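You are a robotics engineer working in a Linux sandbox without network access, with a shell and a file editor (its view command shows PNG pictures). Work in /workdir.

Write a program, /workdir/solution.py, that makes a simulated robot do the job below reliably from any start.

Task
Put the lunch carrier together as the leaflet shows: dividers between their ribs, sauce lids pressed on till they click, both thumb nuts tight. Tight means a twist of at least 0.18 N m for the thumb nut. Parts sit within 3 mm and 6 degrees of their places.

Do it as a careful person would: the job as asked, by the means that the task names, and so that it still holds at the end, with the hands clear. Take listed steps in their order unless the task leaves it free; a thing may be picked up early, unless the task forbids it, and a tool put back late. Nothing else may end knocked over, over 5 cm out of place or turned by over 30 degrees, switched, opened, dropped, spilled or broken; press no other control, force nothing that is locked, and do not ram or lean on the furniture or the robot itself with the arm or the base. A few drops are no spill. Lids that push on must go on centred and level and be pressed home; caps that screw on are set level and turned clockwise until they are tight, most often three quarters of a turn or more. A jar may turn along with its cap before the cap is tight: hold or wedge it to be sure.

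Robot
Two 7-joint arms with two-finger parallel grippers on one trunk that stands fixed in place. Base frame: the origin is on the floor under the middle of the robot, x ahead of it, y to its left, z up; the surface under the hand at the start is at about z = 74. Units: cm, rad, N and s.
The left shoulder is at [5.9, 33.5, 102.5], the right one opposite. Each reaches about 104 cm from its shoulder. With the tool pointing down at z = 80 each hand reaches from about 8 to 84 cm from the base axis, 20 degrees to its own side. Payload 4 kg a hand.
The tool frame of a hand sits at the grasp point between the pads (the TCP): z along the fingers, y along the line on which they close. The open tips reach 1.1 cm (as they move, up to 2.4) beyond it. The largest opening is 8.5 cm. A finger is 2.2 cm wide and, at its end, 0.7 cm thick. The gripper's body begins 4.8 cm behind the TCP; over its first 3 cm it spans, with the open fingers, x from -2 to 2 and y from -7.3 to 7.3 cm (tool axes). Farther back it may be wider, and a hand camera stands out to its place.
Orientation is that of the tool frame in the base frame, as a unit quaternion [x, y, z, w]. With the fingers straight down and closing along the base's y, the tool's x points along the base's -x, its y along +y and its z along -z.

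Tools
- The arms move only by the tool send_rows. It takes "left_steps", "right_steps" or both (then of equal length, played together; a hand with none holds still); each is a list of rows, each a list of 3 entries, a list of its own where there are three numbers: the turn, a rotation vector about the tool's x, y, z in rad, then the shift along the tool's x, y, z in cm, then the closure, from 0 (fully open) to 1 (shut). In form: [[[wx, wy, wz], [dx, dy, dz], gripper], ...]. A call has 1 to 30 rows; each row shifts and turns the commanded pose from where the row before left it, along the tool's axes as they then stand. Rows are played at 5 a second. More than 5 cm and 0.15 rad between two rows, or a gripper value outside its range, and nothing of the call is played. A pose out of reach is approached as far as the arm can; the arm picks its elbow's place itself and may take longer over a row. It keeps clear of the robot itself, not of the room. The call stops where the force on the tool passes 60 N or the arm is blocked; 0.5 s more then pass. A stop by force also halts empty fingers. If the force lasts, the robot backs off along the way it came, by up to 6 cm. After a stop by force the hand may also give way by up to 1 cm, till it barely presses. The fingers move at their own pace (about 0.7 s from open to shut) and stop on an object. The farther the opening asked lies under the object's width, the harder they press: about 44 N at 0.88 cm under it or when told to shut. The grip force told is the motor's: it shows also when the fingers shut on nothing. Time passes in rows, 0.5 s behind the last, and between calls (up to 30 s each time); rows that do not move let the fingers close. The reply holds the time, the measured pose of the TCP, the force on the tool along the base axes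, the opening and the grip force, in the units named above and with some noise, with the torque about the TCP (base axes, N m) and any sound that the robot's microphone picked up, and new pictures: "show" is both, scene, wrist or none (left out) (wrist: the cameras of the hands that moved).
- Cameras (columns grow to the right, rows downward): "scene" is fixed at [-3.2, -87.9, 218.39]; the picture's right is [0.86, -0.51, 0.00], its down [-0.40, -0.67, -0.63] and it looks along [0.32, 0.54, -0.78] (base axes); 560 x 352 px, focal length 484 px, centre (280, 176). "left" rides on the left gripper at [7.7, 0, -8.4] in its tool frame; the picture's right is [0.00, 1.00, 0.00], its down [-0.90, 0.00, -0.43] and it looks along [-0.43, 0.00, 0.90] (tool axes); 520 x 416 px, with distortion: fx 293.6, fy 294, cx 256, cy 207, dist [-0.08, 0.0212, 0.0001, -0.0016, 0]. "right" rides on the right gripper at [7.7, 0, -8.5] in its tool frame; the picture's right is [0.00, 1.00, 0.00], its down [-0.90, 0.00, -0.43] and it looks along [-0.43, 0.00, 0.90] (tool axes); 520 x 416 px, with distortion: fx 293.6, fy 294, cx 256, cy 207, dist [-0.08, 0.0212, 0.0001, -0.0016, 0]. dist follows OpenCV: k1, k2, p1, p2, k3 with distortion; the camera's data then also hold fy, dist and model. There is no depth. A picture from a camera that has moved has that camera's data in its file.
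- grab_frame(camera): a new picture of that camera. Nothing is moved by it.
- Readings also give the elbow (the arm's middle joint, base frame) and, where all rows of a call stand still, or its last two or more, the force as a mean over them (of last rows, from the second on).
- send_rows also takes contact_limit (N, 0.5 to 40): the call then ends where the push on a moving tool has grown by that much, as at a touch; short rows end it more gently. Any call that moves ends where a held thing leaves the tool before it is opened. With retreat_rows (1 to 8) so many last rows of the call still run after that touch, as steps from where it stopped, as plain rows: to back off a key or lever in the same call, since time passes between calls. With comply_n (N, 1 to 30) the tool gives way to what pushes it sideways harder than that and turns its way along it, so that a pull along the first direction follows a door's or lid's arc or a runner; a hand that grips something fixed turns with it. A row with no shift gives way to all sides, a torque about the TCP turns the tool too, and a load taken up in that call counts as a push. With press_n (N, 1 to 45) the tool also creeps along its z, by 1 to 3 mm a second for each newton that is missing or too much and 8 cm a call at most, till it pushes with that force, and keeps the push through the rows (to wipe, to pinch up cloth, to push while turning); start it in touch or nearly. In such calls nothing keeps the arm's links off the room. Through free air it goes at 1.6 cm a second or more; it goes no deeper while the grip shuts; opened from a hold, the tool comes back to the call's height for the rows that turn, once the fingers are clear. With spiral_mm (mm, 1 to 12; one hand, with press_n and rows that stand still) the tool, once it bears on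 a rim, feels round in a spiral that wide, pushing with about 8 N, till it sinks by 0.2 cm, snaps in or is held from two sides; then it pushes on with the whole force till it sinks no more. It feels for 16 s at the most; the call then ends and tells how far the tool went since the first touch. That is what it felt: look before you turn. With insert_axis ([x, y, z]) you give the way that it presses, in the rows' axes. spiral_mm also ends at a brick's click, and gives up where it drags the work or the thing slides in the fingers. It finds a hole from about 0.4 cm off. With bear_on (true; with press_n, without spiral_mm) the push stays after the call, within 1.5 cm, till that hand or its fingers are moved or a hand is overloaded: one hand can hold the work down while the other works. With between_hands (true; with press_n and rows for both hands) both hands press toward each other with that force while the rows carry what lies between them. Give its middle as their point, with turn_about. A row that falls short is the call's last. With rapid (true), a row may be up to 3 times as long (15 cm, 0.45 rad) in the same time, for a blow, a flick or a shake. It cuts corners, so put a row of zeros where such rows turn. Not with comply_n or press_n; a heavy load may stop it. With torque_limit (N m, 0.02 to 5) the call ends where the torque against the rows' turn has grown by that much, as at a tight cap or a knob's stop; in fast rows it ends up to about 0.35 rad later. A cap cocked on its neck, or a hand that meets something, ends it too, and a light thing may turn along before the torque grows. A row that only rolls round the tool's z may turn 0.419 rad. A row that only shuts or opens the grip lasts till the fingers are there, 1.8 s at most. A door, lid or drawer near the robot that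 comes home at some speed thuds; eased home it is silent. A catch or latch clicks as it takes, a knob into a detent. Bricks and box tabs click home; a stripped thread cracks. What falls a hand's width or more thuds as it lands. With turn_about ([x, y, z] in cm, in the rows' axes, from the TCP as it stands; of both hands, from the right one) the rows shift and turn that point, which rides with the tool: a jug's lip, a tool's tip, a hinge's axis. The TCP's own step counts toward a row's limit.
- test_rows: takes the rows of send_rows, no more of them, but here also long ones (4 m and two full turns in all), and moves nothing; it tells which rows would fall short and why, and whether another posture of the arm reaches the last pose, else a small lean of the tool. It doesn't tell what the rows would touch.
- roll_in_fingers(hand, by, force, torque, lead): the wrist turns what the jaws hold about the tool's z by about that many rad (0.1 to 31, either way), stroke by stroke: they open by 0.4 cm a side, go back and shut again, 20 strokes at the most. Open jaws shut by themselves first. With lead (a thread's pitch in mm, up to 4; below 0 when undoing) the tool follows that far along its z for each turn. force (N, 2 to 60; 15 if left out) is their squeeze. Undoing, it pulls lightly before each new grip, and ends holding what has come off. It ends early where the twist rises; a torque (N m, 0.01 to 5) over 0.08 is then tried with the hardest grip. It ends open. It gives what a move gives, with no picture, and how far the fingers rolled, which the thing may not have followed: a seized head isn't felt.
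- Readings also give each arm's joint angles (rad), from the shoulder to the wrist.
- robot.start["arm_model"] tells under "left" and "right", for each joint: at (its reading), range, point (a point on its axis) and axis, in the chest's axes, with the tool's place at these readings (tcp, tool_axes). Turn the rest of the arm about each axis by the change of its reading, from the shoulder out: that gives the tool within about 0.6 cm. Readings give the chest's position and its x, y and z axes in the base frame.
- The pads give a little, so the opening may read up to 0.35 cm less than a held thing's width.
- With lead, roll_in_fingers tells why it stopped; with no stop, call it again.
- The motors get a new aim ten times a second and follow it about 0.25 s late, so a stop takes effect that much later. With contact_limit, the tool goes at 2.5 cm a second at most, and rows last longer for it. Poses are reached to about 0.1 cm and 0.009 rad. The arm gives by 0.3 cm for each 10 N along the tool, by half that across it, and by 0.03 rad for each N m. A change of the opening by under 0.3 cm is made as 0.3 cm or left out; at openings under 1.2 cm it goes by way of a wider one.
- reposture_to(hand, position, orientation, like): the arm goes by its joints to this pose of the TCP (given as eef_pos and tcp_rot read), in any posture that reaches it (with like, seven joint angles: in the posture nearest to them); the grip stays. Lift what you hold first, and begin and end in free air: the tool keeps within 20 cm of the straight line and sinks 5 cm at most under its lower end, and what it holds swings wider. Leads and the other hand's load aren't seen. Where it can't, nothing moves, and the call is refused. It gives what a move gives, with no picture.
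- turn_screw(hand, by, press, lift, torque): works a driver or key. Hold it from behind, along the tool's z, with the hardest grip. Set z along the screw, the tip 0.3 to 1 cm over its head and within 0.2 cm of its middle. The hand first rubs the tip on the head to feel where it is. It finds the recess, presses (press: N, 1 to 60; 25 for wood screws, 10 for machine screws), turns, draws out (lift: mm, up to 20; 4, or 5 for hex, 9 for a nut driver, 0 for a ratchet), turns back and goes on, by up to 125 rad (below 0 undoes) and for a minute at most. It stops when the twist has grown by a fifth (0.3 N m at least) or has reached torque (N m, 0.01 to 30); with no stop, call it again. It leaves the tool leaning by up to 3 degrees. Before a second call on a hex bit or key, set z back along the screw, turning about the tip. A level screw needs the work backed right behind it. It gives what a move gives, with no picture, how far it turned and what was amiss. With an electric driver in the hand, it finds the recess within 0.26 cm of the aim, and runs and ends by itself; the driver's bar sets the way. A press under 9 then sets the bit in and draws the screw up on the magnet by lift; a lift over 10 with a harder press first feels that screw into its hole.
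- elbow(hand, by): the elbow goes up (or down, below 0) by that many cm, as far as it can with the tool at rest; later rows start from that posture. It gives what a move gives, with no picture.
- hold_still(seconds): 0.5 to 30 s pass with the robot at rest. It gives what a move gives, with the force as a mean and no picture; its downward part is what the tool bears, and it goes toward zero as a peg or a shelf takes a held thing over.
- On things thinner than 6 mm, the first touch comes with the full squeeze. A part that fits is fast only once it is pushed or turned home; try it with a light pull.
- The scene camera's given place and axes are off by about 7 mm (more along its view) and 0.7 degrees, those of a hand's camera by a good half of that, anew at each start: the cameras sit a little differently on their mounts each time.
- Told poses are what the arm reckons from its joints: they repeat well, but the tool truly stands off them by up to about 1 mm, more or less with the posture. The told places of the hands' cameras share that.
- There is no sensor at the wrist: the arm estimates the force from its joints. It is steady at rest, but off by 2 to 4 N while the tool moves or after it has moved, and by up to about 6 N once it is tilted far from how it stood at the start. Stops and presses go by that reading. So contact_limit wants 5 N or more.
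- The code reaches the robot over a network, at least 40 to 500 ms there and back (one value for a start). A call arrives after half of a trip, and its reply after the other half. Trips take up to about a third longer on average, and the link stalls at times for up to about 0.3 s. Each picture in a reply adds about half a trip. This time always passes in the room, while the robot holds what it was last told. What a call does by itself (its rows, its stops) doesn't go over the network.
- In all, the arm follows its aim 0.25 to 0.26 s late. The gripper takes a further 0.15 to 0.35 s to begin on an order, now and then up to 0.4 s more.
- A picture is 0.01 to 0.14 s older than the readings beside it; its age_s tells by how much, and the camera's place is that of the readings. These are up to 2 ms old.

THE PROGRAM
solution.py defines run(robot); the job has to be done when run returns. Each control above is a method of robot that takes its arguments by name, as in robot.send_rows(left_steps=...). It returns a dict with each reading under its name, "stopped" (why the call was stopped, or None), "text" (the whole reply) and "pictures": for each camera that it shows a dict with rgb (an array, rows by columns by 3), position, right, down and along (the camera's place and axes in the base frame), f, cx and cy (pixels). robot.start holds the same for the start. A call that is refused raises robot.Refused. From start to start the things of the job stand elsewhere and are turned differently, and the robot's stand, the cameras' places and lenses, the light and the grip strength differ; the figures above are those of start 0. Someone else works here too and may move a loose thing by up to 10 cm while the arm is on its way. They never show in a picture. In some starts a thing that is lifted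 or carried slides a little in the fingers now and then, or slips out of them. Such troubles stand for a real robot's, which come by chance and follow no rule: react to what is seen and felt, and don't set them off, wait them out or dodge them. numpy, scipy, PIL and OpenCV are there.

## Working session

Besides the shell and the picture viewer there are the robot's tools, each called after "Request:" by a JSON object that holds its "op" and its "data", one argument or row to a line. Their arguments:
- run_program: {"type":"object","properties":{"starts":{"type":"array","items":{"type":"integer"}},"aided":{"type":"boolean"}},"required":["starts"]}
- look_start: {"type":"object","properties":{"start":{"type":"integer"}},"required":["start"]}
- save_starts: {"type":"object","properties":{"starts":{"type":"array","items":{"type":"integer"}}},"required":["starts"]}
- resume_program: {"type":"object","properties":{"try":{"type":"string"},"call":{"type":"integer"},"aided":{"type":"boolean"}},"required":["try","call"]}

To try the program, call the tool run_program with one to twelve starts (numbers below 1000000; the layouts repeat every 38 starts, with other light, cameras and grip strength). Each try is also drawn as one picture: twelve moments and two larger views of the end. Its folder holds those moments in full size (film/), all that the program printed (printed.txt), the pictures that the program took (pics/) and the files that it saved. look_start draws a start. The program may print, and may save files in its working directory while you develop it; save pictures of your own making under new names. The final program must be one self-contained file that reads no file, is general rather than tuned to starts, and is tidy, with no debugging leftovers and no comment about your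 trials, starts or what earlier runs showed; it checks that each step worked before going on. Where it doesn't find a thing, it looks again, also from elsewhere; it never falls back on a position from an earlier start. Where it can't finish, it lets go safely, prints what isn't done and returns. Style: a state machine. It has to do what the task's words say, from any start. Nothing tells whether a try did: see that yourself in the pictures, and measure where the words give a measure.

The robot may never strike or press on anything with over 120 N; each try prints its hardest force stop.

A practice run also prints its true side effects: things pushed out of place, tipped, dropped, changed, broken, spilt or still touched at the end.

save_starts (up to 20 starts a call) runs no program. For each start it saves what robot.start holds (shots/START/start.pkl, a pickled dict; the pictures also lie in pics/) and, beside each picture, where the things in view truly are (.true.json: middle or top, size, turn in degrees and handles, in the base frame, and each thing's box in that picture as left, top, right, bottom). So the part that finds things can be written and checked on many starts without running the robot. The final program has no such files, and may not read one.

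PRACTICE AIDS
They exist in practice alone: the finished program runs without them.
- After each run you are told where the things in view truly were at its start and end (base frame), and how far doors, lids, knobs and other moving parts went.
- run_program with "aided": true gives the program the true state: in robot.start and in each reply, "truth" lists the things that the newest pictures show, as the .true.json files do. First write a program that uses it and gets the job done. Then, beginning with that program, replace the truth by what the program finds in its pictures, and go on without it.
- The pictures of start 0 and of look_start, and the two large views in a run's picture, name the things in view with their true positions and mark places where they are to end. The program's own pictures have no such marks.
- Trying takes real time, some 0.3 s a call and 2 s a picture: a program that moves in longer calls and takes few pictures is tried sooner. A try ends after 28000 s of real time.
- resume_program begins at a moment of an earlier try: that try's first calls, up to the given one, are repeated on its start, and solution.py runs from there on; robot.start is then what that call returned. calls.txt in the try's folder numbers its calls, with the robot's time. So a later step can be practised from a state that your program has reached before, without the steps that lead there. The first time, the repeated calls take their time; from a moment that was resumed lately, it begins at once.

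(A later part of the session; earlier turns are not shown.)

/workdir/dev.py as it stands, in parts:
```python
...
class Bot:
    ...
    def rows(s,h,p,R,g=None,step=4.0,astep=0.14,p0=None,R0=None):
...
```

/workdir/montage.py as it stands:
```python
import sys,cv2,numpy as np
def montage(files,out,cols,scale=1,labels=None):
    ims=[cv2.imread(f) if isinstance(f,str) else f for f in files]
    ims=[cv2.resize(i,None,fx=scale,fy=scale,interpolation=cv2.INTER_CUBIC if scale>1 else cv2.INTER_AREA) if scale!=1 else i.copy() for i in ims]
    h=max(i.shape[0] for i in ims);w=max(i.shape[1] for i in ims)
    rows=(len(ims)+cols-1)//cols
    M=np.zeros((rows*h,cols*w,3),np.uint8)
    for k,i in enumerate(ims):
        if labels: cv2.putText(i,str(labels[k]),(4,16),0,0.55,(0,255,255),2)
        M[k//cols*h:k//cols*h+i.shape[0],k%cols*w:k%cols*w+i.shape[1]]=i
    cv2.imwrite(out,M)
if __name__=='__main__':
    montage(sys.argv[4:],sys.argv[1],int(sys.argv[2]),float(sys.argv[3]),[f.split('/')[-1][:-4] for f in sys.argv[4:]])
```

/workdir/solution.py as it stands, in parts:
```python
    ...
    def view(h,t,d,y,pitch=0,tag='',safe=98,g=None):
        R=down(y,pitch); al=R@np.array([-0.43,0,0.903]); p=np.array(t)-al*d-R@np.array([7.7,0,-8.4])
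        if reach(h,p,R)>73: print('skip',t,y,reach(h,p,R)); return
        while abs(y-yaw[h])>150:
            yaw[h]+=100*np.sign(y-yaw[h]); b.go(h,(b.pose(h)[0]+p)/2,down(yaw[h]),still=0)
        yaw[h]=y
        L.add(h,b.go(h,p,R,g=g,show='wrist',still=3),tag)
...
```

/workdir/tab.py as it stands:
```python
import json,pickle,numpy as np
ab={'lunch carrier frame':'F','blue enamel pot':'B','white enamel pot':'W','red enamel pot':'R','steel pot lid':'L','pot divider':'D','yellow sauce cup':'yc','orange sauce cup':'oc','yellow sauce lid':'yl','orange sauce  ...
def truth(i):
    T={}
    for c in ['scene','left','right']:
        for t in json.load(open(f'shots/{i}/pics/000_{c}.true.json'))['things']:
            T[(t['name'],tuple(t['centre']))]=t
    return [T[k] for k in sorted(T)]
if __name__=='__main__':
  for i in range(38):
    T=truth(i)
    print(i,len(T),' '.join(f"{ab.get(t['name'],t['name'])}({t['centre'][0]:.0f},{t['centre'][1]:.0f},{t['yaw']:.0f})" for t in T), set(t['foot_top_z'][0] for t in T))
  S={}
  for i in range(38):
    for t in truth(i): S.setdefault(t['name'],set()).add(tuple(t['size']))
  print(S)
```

View /workdir/v/m.png

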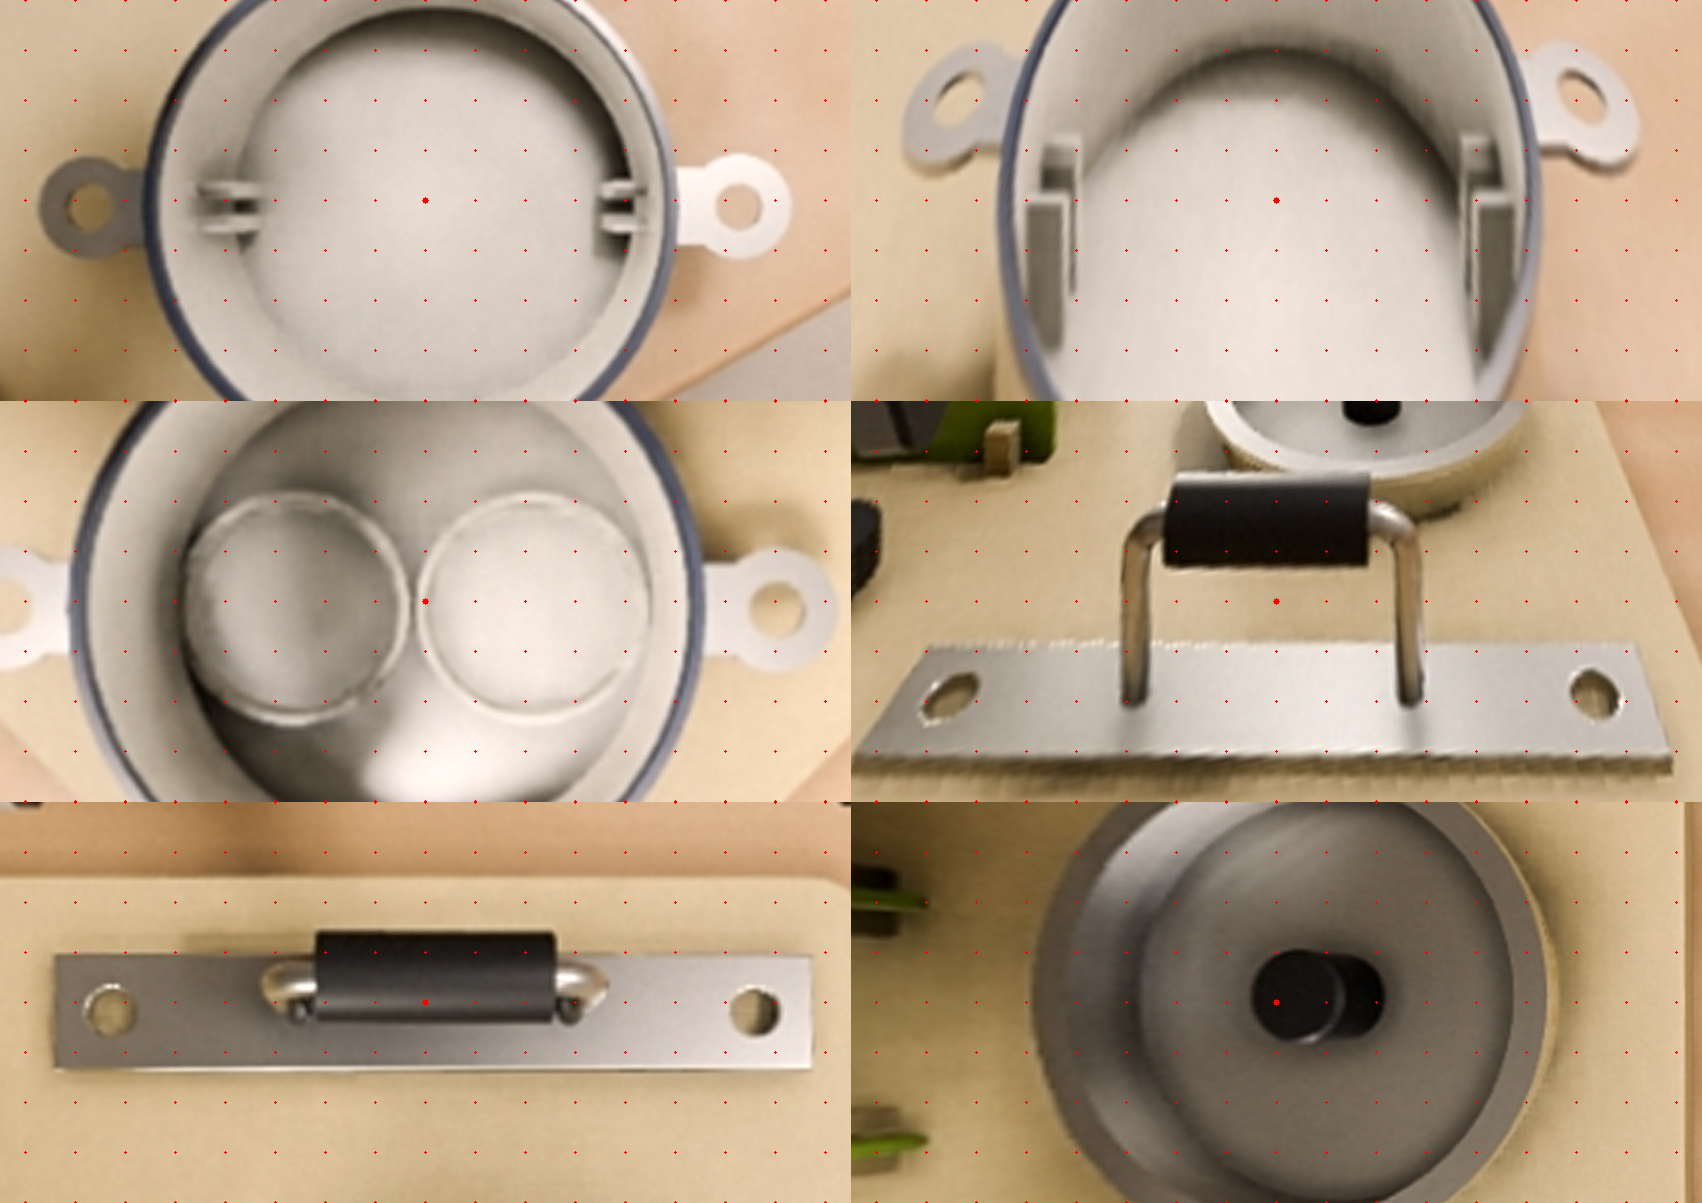

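```bash
cd /workdir; python3 -c "
import pickle,numpy as np
from scipy.spatial.transform import Rotation as Ro
np.set_printoptions(precision=3,suppress=True,linewidth=200)
V=pickle.load(open('d0.pkl','rb'))
for h in ('left','right'):
    W=[v for v in V if v['hand']==h]
    Cs=[np.stack([v['right'],v['down'],v['along']],1) for v in W]
    Rs=[Ro.from_quat(v['quat']).as_matrix() for v in W]
    X=Ro.from_matrix([R.T@C for R,C in zip(Rs,Cs)]).mean()
    print(X.as_matrix().round(4))
    e=np.array([Ro.from_matrix(C@X.as_matrix().T@R.T).as_rotvec() for R,C in zip(Rs,Cs)]); print('rot err world deg',np.degrees(e.mean(0)),np.degrees(e.std(0)))
    R2=[C@X.as_matrix().T for C in Cs]
    A=np.vstack([np.c_[R,np.eye(3)] for R in R2]); y=np.concatenate([v['position']-v['tcp'] for v in W])
    x=np.linalg.lstsq(A,y,rcond=None)[0]; print(x,(y-A@x).reshape(-1,3).std(0))
    print((y.reshape(-1,3)-np.array([R@x[:3] for R in R2]))[:17].T)
"
```

```text
[[ 0.001 -0.903 -0.43 ]
 [ 1.     0.001  0.   ]
 [ 0.    -0.43   0.903]]
rot err world deg [0.067 0.019 0.006] [0.04  0.041 0.048]
[ 7.67   0.    -8.425 -0.053  0.04  -0.029] [0.015 0.019 0.015]
[[-0.05  -0.055 -0.06  -0.079 -0.064 -0.06  -0.033 -0.063 -0.068 -0.059 -0.084 -0.044 -0.041 -0.053 -0.065 -0.043 -0.053]
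 [ 0.057  0.047  0.065 -0.006  0.059  0.026  0.017  0.019  0.05   0.042  0.063  0.032  0.023  0.053  0.045  0.039  0.049]
 [-0.01  -0.02  -0.037 -0.044 -0.004 -0.018 -0.054 -0.042 -0.016 -0.031 -0.035 -0.019 -0.021 -0.034 -0.048 -0.041 -0.008]]
[[ 0.001 -0.903 -0.43 ]
 [ 1.     0.001  0.   ]
 [ 0.    -0.43   0.903]]
rot err world deg [0.058 0.023 0.01 ] [0.053 0.046 0.055]
[ 7.68   0.006 -8.469  0.044  0.082 -0.087] [0.021 0.018 0.015]
[[ 0.02   0.019  0.056  0.017  0.032  0.066  0.034  0.038  0.064  0.033  0.057  0.063  0.027  0.096  0.026  0.067  0.038]
 [ 0.061  0.11   0.095  0.102  0.088  0.094  0.105  0.054  0.072  0.083  0.065  0.075  0.074  0.082  0.07   0.051  0.111]
 [-0.064 -0.097 -0.08  -0.082 -0.104 -0.105 -0.062 -0.079 -0.081 -0.072 -0.086 -0.09  -0.093 -0.084 -0.085 -0.095 -0.122]]
```

```bash
cd /workdir; mkdir -p src; cat > src/a_base.py <<'E'
"""Assembles the three-tier lunch carrier with two arms and their hand cameras.

Lengths are in cm, angles in rad and forces in N.  A pose is a 4 x 4 matrix.  A part's own frame
has its origin in the middle of its underside, z up and x along its length.
"""
import math

import cv2
import numpy as np
from scipy.spatial.transform import Rotation

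DEG = math.pi / 180
UP = np.array([0.0, 0.0, 1.0])
HANDS = ("left", "right")


# ---------------------------------------------------------------- poses

def unit(v):
    v = np.asarray(v, float)
    return v / np.maximum(np.linalg.norm(v, axis=-1, keepdims=True), 1e-9)


def rot(vector):
    return Rotation.from_rotvec(np.asarray(vector, float)).as_matrix()


def rotvec(matrix):
    return Rotation.from_matrix(matrix[:3, :3]).as_rotvec()


def pose(position=(0, 0, 0), matrix=None):
    T = np.eye(4)
    T[:3, 3] = position
    if matrix is not None:
        T[:3, :3] = matrix
    return T


def level(x=0.0, y=0.0, z=0.0, yaw=0.0):
    return pose((x, y, z), rot(UP * yaw))


def inv(T):
    return pose(-T[:3, :3].T @ T[:3, 3], T[:3, :3].T)


def apply(T, points):
    return np.asarray(points, float) @ T[:3, :3].T + T[:3, 3]


def moved(T, shift=(0, 0, 0), turn=(0, 0, 0)):
    """T shifted, and turned about its own origin, along the axes of its parent frame."""
    return pose(T[:3, 3] + shift, rot(turn) @ T[:3, :3])


def raised(T, height):
    return moved(T, UP * height)


def yaw_of(T):
    return math.atan2(T[1, 0], T[0, 0])


def tilt_of(T):
    return math.acos(min(1.0, T[2, 2]))


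def wrap(angle, period=2 * math.pi):
    return (angle + period / 2) % period - period / 2


def apart(A, B):
    """Distance between two poses, seen from above."""
    return float(np.linalg.norm(A[:2, 3] - B[:2, 3]))


def heading(angle):
    return np.array([math.cos(angle), math.sin(angle), 0.0])
E
cat > src/b_shapes.py <<'E'


# ---------------------------------------------------------------- shapes of the parts

class Shape:
    """Sample points along the edges of a part, and the solids that can hide such points.

    Each sample has a tangent, the normals of the two faces that meet there, a side ("out") and
    whether that side is brighter (+1), darker (-1) or either (0).  On round bars the sample
    lies on the axis and the visible edge runs "beside" it.
    """
    FIELDS = ("point", "tangent", "face_a", "face_b", "out", "beside", "bright", "group")

    def __init__(self):
        self.rows, self.solids, self.groups = [], [], []

    def _add(self, name, point, tangent, face_a, face_b, out, beside=0.0, bright=0):
        if name not in self.groups:
            self.groups.append(name)
        vectors = [np.broadcast_to(np.asarray(v, float), point.shape)
                   for v in (point, tangent, face_a, face_b, out)]
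        scalars = [np.full(len(point), v) for v in (float(beside), bright, self.groups.index(name))]
        self.rows.append(vectors + scalars)

    @staticmethod
    def _arc(radius, z, x, count, span):
        angle = span[0] + (np.arange(count) + 0.5) * (span[1] - span[0]) / count
        radial = np.stack([np.cos(angle), np.sin(angle), 0 * angle], 1)
        return radial * radius + (x, 0, z), np.cross(UP, radial), radial

    def circle(self, name, radius, z, count, x=0.0, hole=False, foot=False, bright=0,
               span=(0, 2 * math.pi)):
        point, tangent, radial = self._arc(radius, z, x, count, span)
        side = -radial if hole else radial
        self._add(name, point, tangent, -UP if foot else UP, side, side, bright=bright)

    def bead(self, name, radius, z, thick, count, bright=0):
        point, tangent, _ = self._arc(radius, z, 0.0, count, (0, 2 * math.pi))
        for beside in (-thick, thick):
            self._add(name, point, tangent, 0, 0, 0, beside, bright)

    def line(self, name, start, end, count, face_a, face_b, bright=0):
        start, end = np.asarray(start, float), np.asarray(end, float)
        point = start + ((np.arange(count) + 0.5) / count)[:, None] * (end - start)
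        self._add(name, point, unit(end - start), face_a, face_b, face_b, bright=bright)

    def bar(self, name, start, end, radius, count, bright=0):
        start, end = np.asarray(start, float), np.asarray(end, float)
        point = start + ((np.arange(count) + 0.5) / count)[:, None] * (end - start)
        for beside in (-radius, radius):
            self._add(name, point, unit(end - start), 0, 0, 0, beside, bright)

    def done(self):
        for k, field in enumerate(self.FIELDS):
            setattr(self, field, np.concatenate([row[k] for row in self.rows]))
        return self


G = dict(rod_x=6.6, rim_r=5.2, rim_z=5.35, rim_t=0.15, wall_r=5.2, ear_z=4.4, ear_r=1.05, ear_hole=0.48, neck=0.75,
         rib_z=3.3, rib_in=0.2, rib_out=0.45, rib_x=4.15, ring_x=2.4, ring_r=2.22, ring_z=0.55,
         lid_r=5.4, lid_in=4.6, lid_z=1.6, lid_floor=0.2, knob_r=0.9, knob_z=1.5,
         bar_z=0.3, bar_hole=0.5, bar_l=7.8, bar_w=1.2, grip_r=0.9, grip_z=3.9, grip_l=2.05, leg_x=2.75, leg_r=0.28,
         disc_r=5.6, disc_z=0.3, tab_x=7.8, tab_w=1.0, rod_r=0.3, tip_r=0.35, tip_l=1.2, rod_z=19.6,
         cup_r=2.0, cup_in=1.72, cup_z=2.6, cap_r=2.1, cap_z=1.2, cap_low=0.6,
         nut_r=1.25, nut_z=1.6, nut_hole=0.42, div_l=4.9, div_t=0.15, div_z=3.4)
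X, Y = np.array([1.0, 0, 0]), np.array([0, 1.0, 0])


def pot_shape(ribs):
    s = Shape()
    s.bead("rim", G["rim_r"], G["rim_z"], G["rim_t"], 56, bright=1)
    for side, turn in ((1, 0.0), (-1, math.pi)):
        x = side * G["rod_x"]
        s.circle("ear", G["ear_r"], G["ear_z"], 14, x, span=(turn - 2.2, turn + 2.2))
        s.circle("hole", G["ear_hole"], G["ear_z"], 12, x, hole=True)
        for y in (-1, 1):
            s.line("ear", (side * 5.45, y * G["neck"], G["ear_z"]), (side * 5.85, y * G["neck"], G["ear_z"]), 2, UP, y * Y)
    s.bar("wall", (0, 0, 0.6), (0, 0, 4.8), G["wall_r"], 8)
    s.solids += [("wall", 0.0, 5.0, 0.0, 5.35), ("disc", 0.0, 5.0, 0.1)]
    return s.done()


def lid_shape():
    s = Shape()
    s.circle("rim", G["lid_r"], G["lid_z"], 56)
    s.circle("dish", G["lid_in"], G["lid_z"], 48, hole=True)
    s.circle("knob", G["knob_r"], G["knob_z"], 24, bright=1)
    s.circle("knob foot", G["knob_r"], G["lid_floor"], 24, foot=True, bright=1)
    s.bar("knob side", (0, 0, 0.4), (0, 0, 1.4), G["knob_r"], 4, bright=1)
    s.solids += [("wall", 0.0, 4.7, 0.0, 1.55), ("disc", 0.0, 4.7, 0.05), ("wall", 0.0, 0.8, 0.0, 1.4)]
    return s.done()


def bar_shape():
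    s = Shape()
    z, l, w = G["bar_z"], G["bar_l"], G["bar_w"]
    for side in (-1, 1):
        s.line("plate", (-l, side * w, z), (l, side * w, z), 26, UP, side * Y)
        s.line("end", (side * l, -w, z), (side * l, w, z), 8, UP, side * X)
        s.circle("hole", G["bar_hole"], z, 12, side * G["rod_x"], hole=True)
        s.bar("leg", (side * G["leg_x"], 0, 0.7), (side * G["leg_x"], 0, 3.0), G["leg_r"], 4)
    s.bar("grip", (-G["grip_l"], 0, G["grip_z"]), (G["grip_l"], 0, G["grip_z"]), G["grip_r"], 10, bright=1)
    s.solids += [("box", (-2.0, -0.7, 3.2), (2.0, 0.7, 4.6)), ("box", (-7.7, -1.1, 0.0), (7.7, 1.1, 0.2))]
    return s.done()


def frame_shape():
    s = Shape()
    z, top = G["disc_z"], G["rod_z"]
    for side, turn in ((1, 0.0), (-1, math.pi)):
        x = side * G["rod_x"]
        s.circle("disc", G["disc_r"], z, 26, span=(turn + 0.22, turn + math.pi - 0.22))
        s.line("tab", (side * G["tab_x"], -G["tab_w"], z), (side * G["tab_x"], G["tab_w"], z), 5, UP, side * X)
        for y in (-1, 1):
            s.line("tab", (side * 5.7, y * G["tab_w"], z), (side * G["tab_x"], y * G["tab_w"], z), 5, UP, y * Y)
        s.bar("rod", (x, 0, 1.0), (x, 0, top - G["tip_l"] - 0.3), G["rod_r"], 22)
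        s.bar("tip", (x, 0, top - G["tip_l"]), (x, 0, top - 0.1), G["tip_r"], 5)
        s.circle("top", G["tip_r"], top, 10, x)
        s.solids.append(("wall", x, 0.25, 0.0, top - 0.1))
    return s.done()


def cup_shape():
    s = Shape()
    s.circle("rim", G["cup_r"], G["cup_z"], 32)
    s.circle("mouth", G["cup_in"], G["cup_z"], 32, hole=True)
    s.bar("wall", (0, 0, 0.3), (0, 0, 2.4), G["cup_r"], 6)
    s.circle("foot", G["cup_r"], 0.0, 32, foot=True)
    s.solids += [("wall", 0.0, 1.85, 0.0, 2.55), ("disc", 0.0, 1.85, 0.1)]
    return s.done()


def cap_shape():
    s = Shape()
    s.circle("rim", G["cap_r"], G["cap_z"], 40)
    s.circle("foot", G["cap_r"], G["cap_low"], 40, foot=True)
    s.solids += [("disc", 0.0, 2.0, 1.1), ("disc", 0.0, 2.0, 0.7)]
    return s.done()


def nut_shape():
    s = Shape()
    s.circle("rim", G["nut_r"], G["nut_z"], 32, bright=1)
    s.circle("foot", G["nut_r"], 0.0, 32, foot=True, bright=1)
    s.bar("wall", (0, 0, 0.1), (0, 0, 1.5), G["nut_r"], 5, bright=1)
    s.circle("hole", G["nut_hole"], G["nut_z"], 12, hole=True, bright=-1)
    s.solids += [("disc", 0.0, 1.15, 1.5), ("wall", 0.0, 1.15, 0.0, 1.5)]
    return s.done()


def divider_shape():
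    s = Shape()
    l, t, z = G["div_l"], G["div_t"], G["div_z"]
    for side in (-1, 1):
        s.line("top", (-l, side * t, z), (l, side * t, z), 20, UP, side * Y)
        s.line("foot", (-l, side * t, 0), (l, side * t, 0), 14, -UP, side * Y)
        s.line("corner", (side * l, -t, z), (side * l, t, z), 2, UP, side * X)
        for y in (-1, 1):
            s.line("end", (side * l, y * t, 0.1), (side * l, y * t, z), 7, side * X, y * Y)
    s.solids.append(("box", (-4.8, -0.1, 0.05), (4.8, 0.1, 3.3)))
    return s.done()


def make_shapes():
    return dict(pot=pot_shape(True), lid=lid_shape(), bar=bar_shape(), frame=frame_shape(), cup=cup_shape(),
                cap=cap_shape(), nut=nut_shape(), divider=divider_shape())


SHAPES = make_shapes()


def tip_reach(gap):
    """How far the finger tips stand beyond the TCP at this opening."""
    return math.sqrt(5.67 ** 2 - (gap / 2 - 0.544) ** 2) - 3.19


def finger_boxes(gap):
    """Boxes in the tool frame that enclose the fingers and their links."""
    tip, half = tip_reach(gap), gap / 2
    spans = [(1.2, half - 0.08, half + 1.5, tip - 3.9, tip + 0.1),
             (1.6, half - 0.08, half + 2.9, tip - 5.8, tip - 3.4),
             (2.1, 0.0, max(6.6, half + 3.3), -9.0, tip - 5.2)]
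    boxes = [("box", (-x, min(s * y0, s * y1), z0), (x, max(s * y0, s * y1), z1))
             for x, y0, y1, z0, z1 in spans for s in (-1, 1)]
    return boxes + [("box", (-3.2, -4.0, -10.0), (3.2, 4.0, -4.6))]


def hidden(points, eye, solids):
    """Which points one of the solids hides from the eye (all in the solids' frame)."""
    ray = eye - points
    near = 0.12 / np.linalg.norm(ray, axis=1)
    ray = np.where(np.abs(ray) < 1e-9, 1e-9, ray)
    found = np.zeros(len(points), bool)
    for kind, *size in solids:
        if kind == "box":
            a, b = (size[0] - points) / ray, (size[1] - points) / ray
            enter, leave = np.minimum(a, b).max(1), np.maximum(a, b).min(1)
            found |= (leave > np.maximum(enter, near)) & (enter < 1)
            continue
        flat = points[:, :2] - (size[0], 0)
        if kind == "disc":
            t = (size[2] - points[:, 2]) / ray[:, 2]
            radial = np.linalg.norm(flat + t[:, None] * ray[:, :2], axis=1)
            found |= (t > near) & (t < 1) & (radial < size[1])
        else:
            a, b = (ray[:, :2] ** 2).sum(1), (flat * ray[:, :2]).sum(1)
            square = b * b - a * ((flat ** 2).sum(1) - size[1] ** 2)
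            for root in (-1, 1):
                t = (root * np.sqrt(np.maximum(square, 0)) - b) / a
                z = points[:, 2] + t * ray[:, 2]
                found |= (square > 0) & (t > near) & (t < 1) & (z > size[2]) & (z < size[3])
    return found
E
cat > src/c_edges.py <<'E'


# ---------------------------------------------------------------- cameras and edge fitting

MOUNT = pose((7.68, 0.0, -8.44), np.array([[0.0, -0.9028, -0.43], [1.0, 0.0, 0.0], [0.0, -0.43, 0.9028]]))


class Camera:
    """A hand camera's place on its tool and the corrections to its told lens."""

    def __init__(self):
        self.mount = MOUNT.copy()
        self.lens = np.zeros(4)


class View:
    """One picture, with the pose and opening of the hand that took it."""

    def __init__(self, camera, picture, tcp, gap):
        self.camera, self.picture, self.gap = camera, picture, gap
        axes = np.stack([picture["right"], picture["down"], picture["along"]], 1)
        self.tool = pose(tcp, Rotation.from_matrix(axes @ MOUNT[:3, :3].T).as_matrix())
        self.rgb = cv2.GaussianBlur(picture["rgb"].astype(np.float32) / 255, (0, 0), 0.6)
        self.lab = cv2.cvtColor(self.rgb, cv2.COLOR_RGB2Lab)
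        self.height, self.width = self.rgb.shape[:2]
        self.fingers = finger_boxes(gap)

    @property
    def place(self):
        return self.tool @ self.camera.mount

    def project(self, points):
        """Pixels and depths of points given in the base frame."""
        p, lens = self.picture, self.camera.lens
        local = apply(inv(self.place), points)
        depth = np.maximum(local[..., 2], 0.5)
        x, y = local[..., 0] / depth, local[..., 1] / depth
        k1, k2, p1, p2, _ = p["dist"]
        r2 = x * x + y * y
        bend = (1 + (k1 + lens[3]) * r2 + k2 * r2 * r2) * (1 + lens[0])
        u = p["f"] * (x * bend + 2 * p1 * x * y + p2 * (r2 + 2 * x * x)) + p["cx"] + lens[1]
        v = p["fy"] * (y * bend + 2 * p2 * x * y + p1 * (r2 + 2 * y * y)) + p["cy"] + lens[2]
        return np.stack([u, v], -1), local[..., 2]

    def shows(self, points, margin=3):
        """Which points are inside the picture and not behind the hand's own fingers."""
        pixel, depth = self.project(points)
        inside = ((depth > 2) & (pixel > margin).all(-1)
                  & (pixel[:, 0] < self.width - 1 - margin) & (pixel[:, 1] < self.height - 1 - margin))
        return inside & ~hidden(apply(inv(self.tool), points), self.camera.mount[:3, 3], self.fingers)

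    def sample(self, image, pixel):
        pixel = pixel.astype(np.float32)
        return cv2.remap(image, pixel[..., 0], pixel[..., 1], cv2.INTER_CUBIC, borderMode=cv2.BORDER_REPLICATE)


def outline(shape, T, eye):
    """The samples' places and outward sides in the part's frame, seen from the eye."""
    eye = apply(inv(T), eye)
    sight = shape.point - eye
    across = sight - shape.tangent * (sight * shape.tangent).sum(1, keepdims=True)
    distance = np.maximum(np.linalg.norm(across, axis=1), 1e-6)
    ratio = np.clip(shape.beside / distance, -1, 1)
    side = np.cross(shape.tangent, across) / distance[:, None]
    shift = side * np.sqrt(1 - ratio ** 2)[:, None] - across * (ratio / distance)[:, None]
    point = shape.point + shape.beside[:, None] * shift
    round_bar = shape.beside != 0
    faces_a, faces_b = (sight * shape.face_a).sum(1) < 0, (sight * shape.face_b).sum(1) < 0
    visible = np.where(round_bar, np.abs(ratio) < 0.95, faces_a | faces_b)
    # An edge that only shows as dark against bright is used where it borders the background.
    visible &= round_bar | (shape.bright <= 0) | (faces_a != faces_b)
    out = np.where(round_bar[:, None], shift * np.sign(shape.beside)[:, None],
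                   shape.out + shape.face_a * (faces_b & ~faces_a)[:, None] * 50)
    return point, out, visible & ~hidden(point, eye, shape.solids)


class Edges:
    """The visible edge samples of one part in one view, with the picture's edges across them."""
    STEP = 0.5

    def __init__(self, view, shape, T, span, others=(), groups=None):
        self.view = view
        eye = view.place[:3, 3]
        point, out, visible = outline(shape, T, eye)
        if groups:
            visible &= np.isin(shape.group, [shape.groups.index(g) for g in groups if g in shape.groups])
        world = apply(T, point)
        visible &= view.shows(world)
        for other, place in others:
            back = inv(place)
            visible &= ~hidden(apply(back, world), apply(back, eye), other.solids)
        pixel = view.project(world)[0]
        along = view.project(world + 0.01 * shape.tangent @ T[:3, :3].T)[0] - pixel
        visible &= np.linalg.norm(along, axis=1) > 0.015
        self.index = np.flatnonzero(visible)
        self.group, self.world, self.pixel = shape.group[visible], world[visible], pixel[visible]
        self.offsets = np.arange(-span, span + 0.01, self.STEP)
        along = unit(along[visible])
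        normal = along[:, ::-1] * (1, -1)
        # Pixels across the edge for each cm that the sample moves along the base axes.
        slope = np.stack([((view.project(self.world + 0.01 * axis)[0] - self.pixel) * normal).sum(1) / 0.01
                          for axis in np.eye(3)], 1)
        flip = np.where((slope * (out[visible] @ T[:3, :3].T)).sum(1) < 0, -1.0, 1.0)[:, None]
        self.normal, self.slope = normal * flip, slope * flip
        self.strength = self._profile(along, shape.bright[visible])

    def _profile(self, along, bright):
        if not len(along):
            return np.zeros((0, len(self.offsets)))
        steps = np.arange(self.offsets[0] - 0.5, self.offsets[-1] + 0.51, self.STEP)
        line = self.pixel[:, None] + steps[None, :, None] * self.normal[:, None]
        left, middle, right = (self.view.sample(self.view.lab, line + k * along[:, None]) for k in (-1, 0, 1))
        mean = (left + middle + right) / 3
        change = mean[:, 2:] - mean[:, :-2]
        askew = np.linalg.norm(right - left, axis=2)[:, 1:-1] / 2
        strength = np.where(bright[:, None] != 0, change[..., 0] * bright[:, None], np.linalg.norm(change, axis=2))
        return np.maximum(strength - 0.5 * askew, 0.0)

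    def evidence(self):
        """Between 0 and 1 for each sample and offset: how much like an edge the picture is there."""
        padded = np.pad(self.strength, ((0, 0), (4, 4)), mode="edge")
        count = self.strength.shape[1]
        nearby = np.max([padded[:, k:k + count] for k in range(9)], axis=0)
        return (self.strength / (nearby + 1.5)) ** 2

    def match(self, width):
        """Offset of the likeliest edge from each sample, and the trust in it."""
        s = self.strength
        peak = np.zeros(s.shape, bool)
        peak[:, 1:-1] = (s[:, 1:-1] >= s[:, :-2]) & (s[:, 1:-1] > s[:, 2:])
        merit = peak * s / (s + 6) * np.exp(-0.5 * (self.offsets / width) ** 2)
        best, row = np.clip(merit.argmax(1), 1, s.shape[1] - 2), np.arange(len(s))
        a, b, c = s[row, best - 1], s[row, best], s[row, best + 1]
        offset = self.offsets[best] + self.STEP * np.clip(0.5 * (a - c) / np.minimum(a - 2 * b + c, -1e-6), -1, 1)
        return offset, peak[row, best] * b * b / (b * b + 9)

    def motion(self, centre):
        """Pixels across the edges for a shift, and for a turn about the centre."""
        return np.hstack([self.slope, np.cross(self.world - centre, self.slope)])
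E
cat > build.py <<'E'
import glob,sys
src=''.join(open(f).read() for f in sorted(glob.glob('/workdir/src/*.py')))
open('/workdir/lib.py','w').write(src)
if 'sol' in sys.argv: open('/workdir/solution.py','w').write(src)
E
python3 build.py
cat > dbg.py <<'E'
import pickle,numpy as np,cv2
import lib
from lib import *
from montage import montage
np.set_printoptions(precision=3,suppress=True,linewidth=200)
KIND={'lunch carrier frame':'frame','enamel pot':'pot','steel pot lid':'lid','pot divider':'divider','sauce cup':'cup','sauce lid':'cap','handle bar':'bar','thumb nut':'nut'}
def kind_of(n):
    for k,v in KIND.items():
        if n.endswith(k): return v
def true_parts(T):
    return [(kind_of(t['name']),level(t['centre'][0],t['centre'][1],t['foot_top_z'][0],t['yaw']*DEG),t['name']) for t in T if kind_of(t['name'])]
def draw(view,items,scale=3,crop=None,others=(),match=True,pad=25):
    im=cv2.resize(view.picture['rgb'][:,:,::-1],None,fx=scale,fy=scale,interpolation=cv2.INTER_CUBIC); px=[]
    for shape,T in items:
        e=Edges(view,shape,T,3,[o for o in others if o[1] is not T])
        if not len(e.pixel): continue
        off,w=e.match(1.5); px.append(e.pixel)
        for p,o,ww in zip(e.pixel,off,w):
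            c=(0,255,0) if ww>0.3 and abs(o)<0.8 else (0,0,255)
            cv2.circle(im,tuple((((p+.5)*scale-.5)*16).astype(int)),20,c,-1,cv2.LINE_AA,4)
    if crop and px:
        px=np.vstack(px); lo=np.maximum(px.min(0)-pad,0).astype(int)*scale; hi=(px.max(0)+pad).astype(int)*scale
        im=im[lo[1]:hi[1],lo[0]:hi[0]]; k=crop/max(im.shape[:2]); im=cv2.resize(im,None,fx=k,fy=k,interpolation=cv2.INTER_AREA)
    return im
E
cat > geo.py <<'E'
from dbg import *
from tab import truth
import sys,time
V=pickle.load(open('d0.pkl','rb'))
cams={h:Camera() for h in HANDS}
views=[View(cams[v['hand']],v,v['tcp'],v['gap']) for v in V]
parts=[list(p) for p in true_parts(truth(0))]
keys=[k for k in G if k not in ('rib_z','rib_in','rib_out','rib_x','ring_x','ring_r','ring_z')]
def solve(width,geo,lens,ids):
    nP=len(parts); n=6*nP+2*10+len(keys)+3
    H=np.zeros((n,n)); g=np.zeros(n); res=[]
    alt={}
    if geo:
        for k in keys:
            G[k]+=0.01; alt[k]=make_shapes(); G[k]-=0.01
    S=make_shapes(); SHAPES.update(S)
    for vi in ids:
        v=views[vi]; hi=HANDS.index(V[vi]['hand'])
        for pi,(kind,T,name) in enumerate(parts):
            if kind=='frame' and (vi>28 or hi==1): continue
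            if apart(T,v.place)>30: continue
            e=Edges(v,S[kind],T,2.5*width+1,[(S[k],t) for k,t,_ in parts if t is not T and apart(t,T)<22])
            if len(e.pixel)<8: continue
            off,w=e.match(width); w=w/(1+(off/(0.6*width))**2)**2
            J=np.zeros((len(off),n)); J[:,6*pi:6*pi+6]=e.motion(T[:3,3])
            m=e.motion(v.place[:3,3]); R=v.tool[:3,:3]; o=6*nP+10*hi
            J[:,o:o+3]=-m[:,:3]@R; J[:,o+3:o+6]=-m[:,3:]@R
            d=e.pixel-(256,207); J[:,o+6]=(d*e.normal).sum(1); J[:,o+7:o+9]=e.normal; J[:,o+9]=J[:,o+6]*(d**2).sum(1)/293.6**2
            if geo:
                p0=outline(S[kind],T,v.place[:3,3])[0][e.index]
                for j,k in enumerate(keys):
                    a=alt[k][kind]
                    if np.array_equal(a.point,S[kind].point) and np.array_equal(a.beside,S[kind].beside): continue
                    J[:,6*nP+20+j]=(((outline(a,T,v.place[:3,3])[0][e.index]-p0)@T[:3,:3].T)*e.slope).sum(1)/0.01
            H+=J.T@(J*w[:,None]); g+=J.T@(w*off); res.append((vi,kind,np.sqrt((w*off**2).sum()/max(w.sum(),1e-6)),w.sum(),len(w)))
    pri=np.zeros(n)
    for pi in range(nP): pri[6*pi:6*pi+6]=[1,1,1e9,1e9,1e9,1e9 if parts[pi][0] in('lid','cup','cap','nut') else 1]
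    for hi in range(2): pri[6*nP+10*hi:6*nP+10*hi+10]=[1,1,1,1,1,1]+([1,.01,.01,1] if lens else [1e12]*4)
    pri[6*nP+20:]=10 if geo else 1e12
    for k in ('lid_z','cup_z','cap_z','nut_z','div_z'):
        pass
    x=np.linalg.solve(H+np.diag(pri),g)
    for pi,p in enumerate(parts): p[1]=moved(p[1],x[6*pi:6*pi+3],x[6*pi+3:6*pi+6])
    for hi,h in enumerate(HANDS):
        o=6*nP+10*hi; cams[h].mount=moved(cams[h].mount,x[o:o+3],x[o+3:o+6]); cams[h].lens+=x[o+6:o+10]
    if geo:
        for j,k in enumerate(keys): G[k]+=x[6*nP+20+j]
    return res
def report(res):
    print('rms',np.mean([r[2] for r in res]),'inl',sum(r[3] for r in res)/sum(r[4] for r in res))
    for h in HANDS: print(h,cams[h].mount[:3,3]-MOUNT[:3,3],np.degrees(rotvec(cams[h].mount@inv(MOUNT))),cams[h].lens)
ids=range(len(views))
for w,geo,lens in [(5,0,0),(4,0,0),(3,0,0),(2,0,0),(2,1,0),(1.5,1,0),(1.5,1,0),(1.2,1,1),(1.0,1,1),(1,1,1),(1,1,1),(1,1,1)]:
    res=solve(w,geo,lens,ids)
    if w in(2,1.5,1): report(res)
print({k:round(float(G[k]),3) for k in keys})
for (k,T,n),(_,T0,_) in zip(parts,true_parts(truth(0))): print(n,(T-T0)[:3,3],round((yaw_of(T)-yaw_of(T0))/DEG,2))
pickle.dump((G,parts,{h:(c.mount,c.lens) for h,c in cams.items()}),open('geo.pkl','wb'))
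E
time python3 geo.py
```

```text
rms 0.7120941418861944 inl 0.41012381185283103
left [ 0.404  0.045 -0.529] [-0.192 -0.108  0.131] [-0. -0.  0.  0.]
right [ 0.173  0.185 -0.545] [ 0.198 -0.22  -0.082] [-0. -0. -0.  0.]
rms 0.6756249554141313 inl 0.4393987129622245
left [ 0.454  0.072 -0.576] [-0.184 -0.11   0.156] [-0. -0.  0.  0.]
right [ 0.171  0.197 -0.601] [ 0.216 -0.179 -0.074] [-0. -0. -0.  0.]
rms 0.500312620196424 inl 0.44316883418803354
left [ 0.493  0.09  -0.604] [-0.175 -0.121  0.174] [-0. -0.  0.  0.]
right [ 0.17   0.201 -0.627] [ 0.222 -0.162 -0.069] [-0. -0. -0.  0.]
rms 0.47621352134671346 inl 0.4770443988451254
left [ 0.535  0.109 -0.644] [-0.16  -0.129  0.198] [-0. -0.  0.  0.]
right [ 0.17   0.202 -0.643] [ 0.222 -0.152 -0.063] [-0. -0. -0.  0.]
rms 0.32853232149449585 inl 0.45284287126132544
left [ 0.566  0.132 -0.673] [-0.132 -0.09   0.232] [-0.002 -0.036 -0.155  0.001]
right [ 0.168  0.193 -0.599] [ 0.24   0.021 -0.023] [-0.002 -0.291 -1.134 -0.   ]
rms 0.3105413198733135 inl 0.4795305943318026
left [ 0.577  0.137 -0.693] [-0.123 -0.094  0.239] [-0.002 -0.048 -0.096  0.001]
right [ 0.169  0.192 -0.593] [ 0.242  0.04  -0.016] [-0.002 -0.326 -1.282 -0.   ]
rms 0.2995118036123775 inl 0.49617097077144556
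left [ 0.587  0.139 -0.715] [-0.116 -0.086  0.243] [-0.002 -0.078 -0.088  0.001]
right [ 0.171  0.191 -0.591] [ 0.244  0.05  -0.013] [-0.003 -0.351 -1.364  0.   ]
rms 0.2924412501108284 inl 0.5072321894294562
left [ 0.596  0.14  -0.738] [-0.109 -0.07   0.247] [-0.001 -0.112 -0.128  0.001]
right [ 0.173  0.191 -0.589] [ 0.245  0.055 -0.011] [-0.003 -0.365 -1.407  0.   ]
{'rod_x': 6.598, 'rim_r': 5.169, 'rim_z': 5.307, 'rim_t': 0.143, 'wall_r': 5.179, 'ear_z': 4.799, 'ear_r': 1.06, 'ear_hole': 0.449, 'neck': 0.792, 'lid_r': 5.412, 'lid_in': 4.688, 'lid_z': 1.628, 'lid_floor': 0.297, 'knob_r': 0.976, 'knob_z': 1.438, 'bar_z': 0.374, 'bar_hole': 0.487, 'bar_l': 7.795, 'bar_w': 1.186, 'grip_r': 0.761, 'grip_z': 4.008, 'grip_l': 2.05, 'leg_x': 2.797, 'leg_r': 0.288, 'disc_r': 5.621, 'disc_z': 0.338, 'tab_x': 7.774, 'tab_w': 1.027, 'rod_r': 0.299, 'tip_r': 0.351, 'tip_l': 1.2, 'rod_z': 19.575, 'cup_r': 1.982, 'cup_in': 1.698, 'cup_z': 2.499, 'cap_r': 2.093, 'cap_z': 1.055, 'cap_low': 0.466, 'nut_r': 1.256, 'nut_z': 1.575, 'nut_hole': 0.412, 'div_l': 4.869, 'div_t': 0.141, 'div_z': 3.388}
blue enamel pot [ 0.028 -0.043 -0.   ] -0.11
handle bar [-0.034 -0.021  0.   ] 0.04
lunch carrier frame [-0.08 -0.12  0.  ] 1.85
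orange sauce cup [ 0.021 -0.046 -0.   ] 0.0
orange sauce lid [ 0.036 -0.003 -0.   ] -360.0
pot divider [-0.016 -0.029  0.   ] 0.07
pot divider [-0.013 -0.023  0.   ] 0.05
red enamel pot [ 0.035 -0.033  0.   ] -0.1
steel pot lid [-0.033 -0.018  0.   ] 0.0
steel pot lid [-0.016 -0.017 -0.   ] -0.0
steel pot lid [-0.025 -0.004 -0.   ] -0.0
thumb nut [-0.018 -0.051  0.   ] 0.0
thumb nut [-0.025 -0.043  0.   ] 0.0
white enamel pot [ 0.042 -0.023 -0.   ] -0.32
yellow sauce cup [ 0.025 -0.038 -0.   ] -0.0
yellow sauce lid [ 0.032 -0.002 -0.   ] -360.0
real	0m9.647s
user	0m18.258s
sys	0m0.372s
```

```bash
cd /workdir; export OMP_NUM_THREADS=1; sed -i 's/^for w,geo,lens in .*/for w,geo,lens in [(8,0,0)]*6+[(5,0,0)]*6+[(3,0,0)]*6+[(2,1,0)]*6+[(1.3,1,0)]*6+[(1.01,1,0)]*3+[(1,1,0)]+[(1.01,1,1)]*6+[(1,1,1)]:/; s/if w in(2,1.5,1)/if w==1/' geo.py; time python3 geo.py; cat > show.py <<'E'
from dbg import *
import sys
g,parts,cal=pickle.load(open('geo.pkl','rb')); G.update(g); SHAPES.update(make_shapes())
V=pickle.load(open('d0.pkl','rb'))
cams={h:Camera() for h in HANDS}
for h in HANDS: cams[h].mount,cams[h].lens=cal[h]
views=[View(cams[v['hand']],v,v['tcp'],v['gap']) for v in V]
items=[(SHAPES[k],T) for k,T,_ in parts]
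if __name__=='__main__':
  def one(vi,name): return draw(views[vi],[it for it,p in zip(items,parts) if name in p[2]],4,640,items)
  montage([one(13,'white'),one(16,'white'),one(25,'sauce'),one(28,'frame'),one(43,'bar'),one(49,'nut'),one(47,'pot lid'),one(48,'divider'),one(24,'sauce')],'v/m.png',3)
E
python3 show.py
```

```text
rms 0.279574018761409 inl 0.526269513201333
left [ 0.607  0.153 -0.77 ] [-0.102 -0.078  0.251] [ 0. -0.  0.  0.]
right [ 0.172  0.205 -0.667] [ 0.217 -0.138 -0.032] [ 0. -0. -0.  0.]
rms 0.27413675353471856 inl 0.534076004700417
left [ 0.619  0.143 -0.795] [-0.073 -0.039  0.263] [ 0.001 -0.311 -0.216  0.001]
right [ 0.176  0.191 -0.588] [ 0.246  0.054 -0.004] [-0.003 -0.382 -1.439  0.   ]
{'rod_x': 6.601, 'rim_r': 5.175, 'rim_z': 5.311, 'rim_t': 0.145, 'wall_r': 5.301, 'ear_z': 4.875, 'ear_r': 1.05, 'ear_hole': 0.474, 'neck': 0.784, 'lid_r': 5.411, 'lid_in': 4.688, 'lid_z': 1.626, 'lid_floor': 0.294, 'knob_r': 0.976, 'knob_z': 1.436, 'bar_z': 0.371, 'bar_hole': 0.487, 'bar_l': 7.795, 'bar_w': 1.186, 'grip_r': 0.761, 'grip_z': 4.009, 'grip_l': 2.05, 'leg_x': 2.797, 'leg_r': 0.289, 'disc_r': 5.613, 'disc_z': 0.31, 'tab_x': 7.785, 'tab_w': 1.02, 'rod_r': 0.363, 'tip_r': 0.375, 'tip_l': 1.2, 'rod_z': 19.593, 'cup_r': 1.982, 'cup_in': 1.682, 'cup_z': 2.488, 'cap_r': 2.094, 'cap_z': 1.054, 'cap_low': 0.465, 'nut_r': 1.257, 'nut_z': 1.573, 'nut_hole': 0.412, 'div_l': 4.868, 'div_t': 0.141, 'div_z': 3.386}
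blue enamel pot [ 0.03 -0.04 -0.  ] -0.08
handle bar [-0.033 -0.019  0.   ] 0.03
lunch carrier frame [-0.048 -0.141  0.   ] 2.15
orange sauce cup [ 0.022 -0.042  0.   ] 0.0
orange sauce lid [ 0.035 -0.007 -0.   ] -360.0
pot divider [-0.016 -0.03  -0.   ] 0.06
pot divider [-0.014 -0.023 -0.   ] 0.04
red enamel pot [ 0.03  -0.033  0.   ] -0.1
steel pot lid [-0.032 -0.018  0.   ] 0.0
steel pot lid [-0.017 -0.019 -0.   ] -0.0
steel pot lid [-0.025 -0.006 -0.   ] -0.0
thumb nut [-0.018 -0.049  0.   ] 0.0
thumb nut [-0.025 -0.041  0.   ] 0.0
white enamel pot [ 0.041 -0.022  0.   ] -0.33
yellow sauce cup [ 0.029 -0.034 -0.   ] 0.0
yellow sauce lid [ 0.03  -0.007 -0.   ] -360.0
real	0m30.197s
user	0m29.974s
sys	0m0.244s
```

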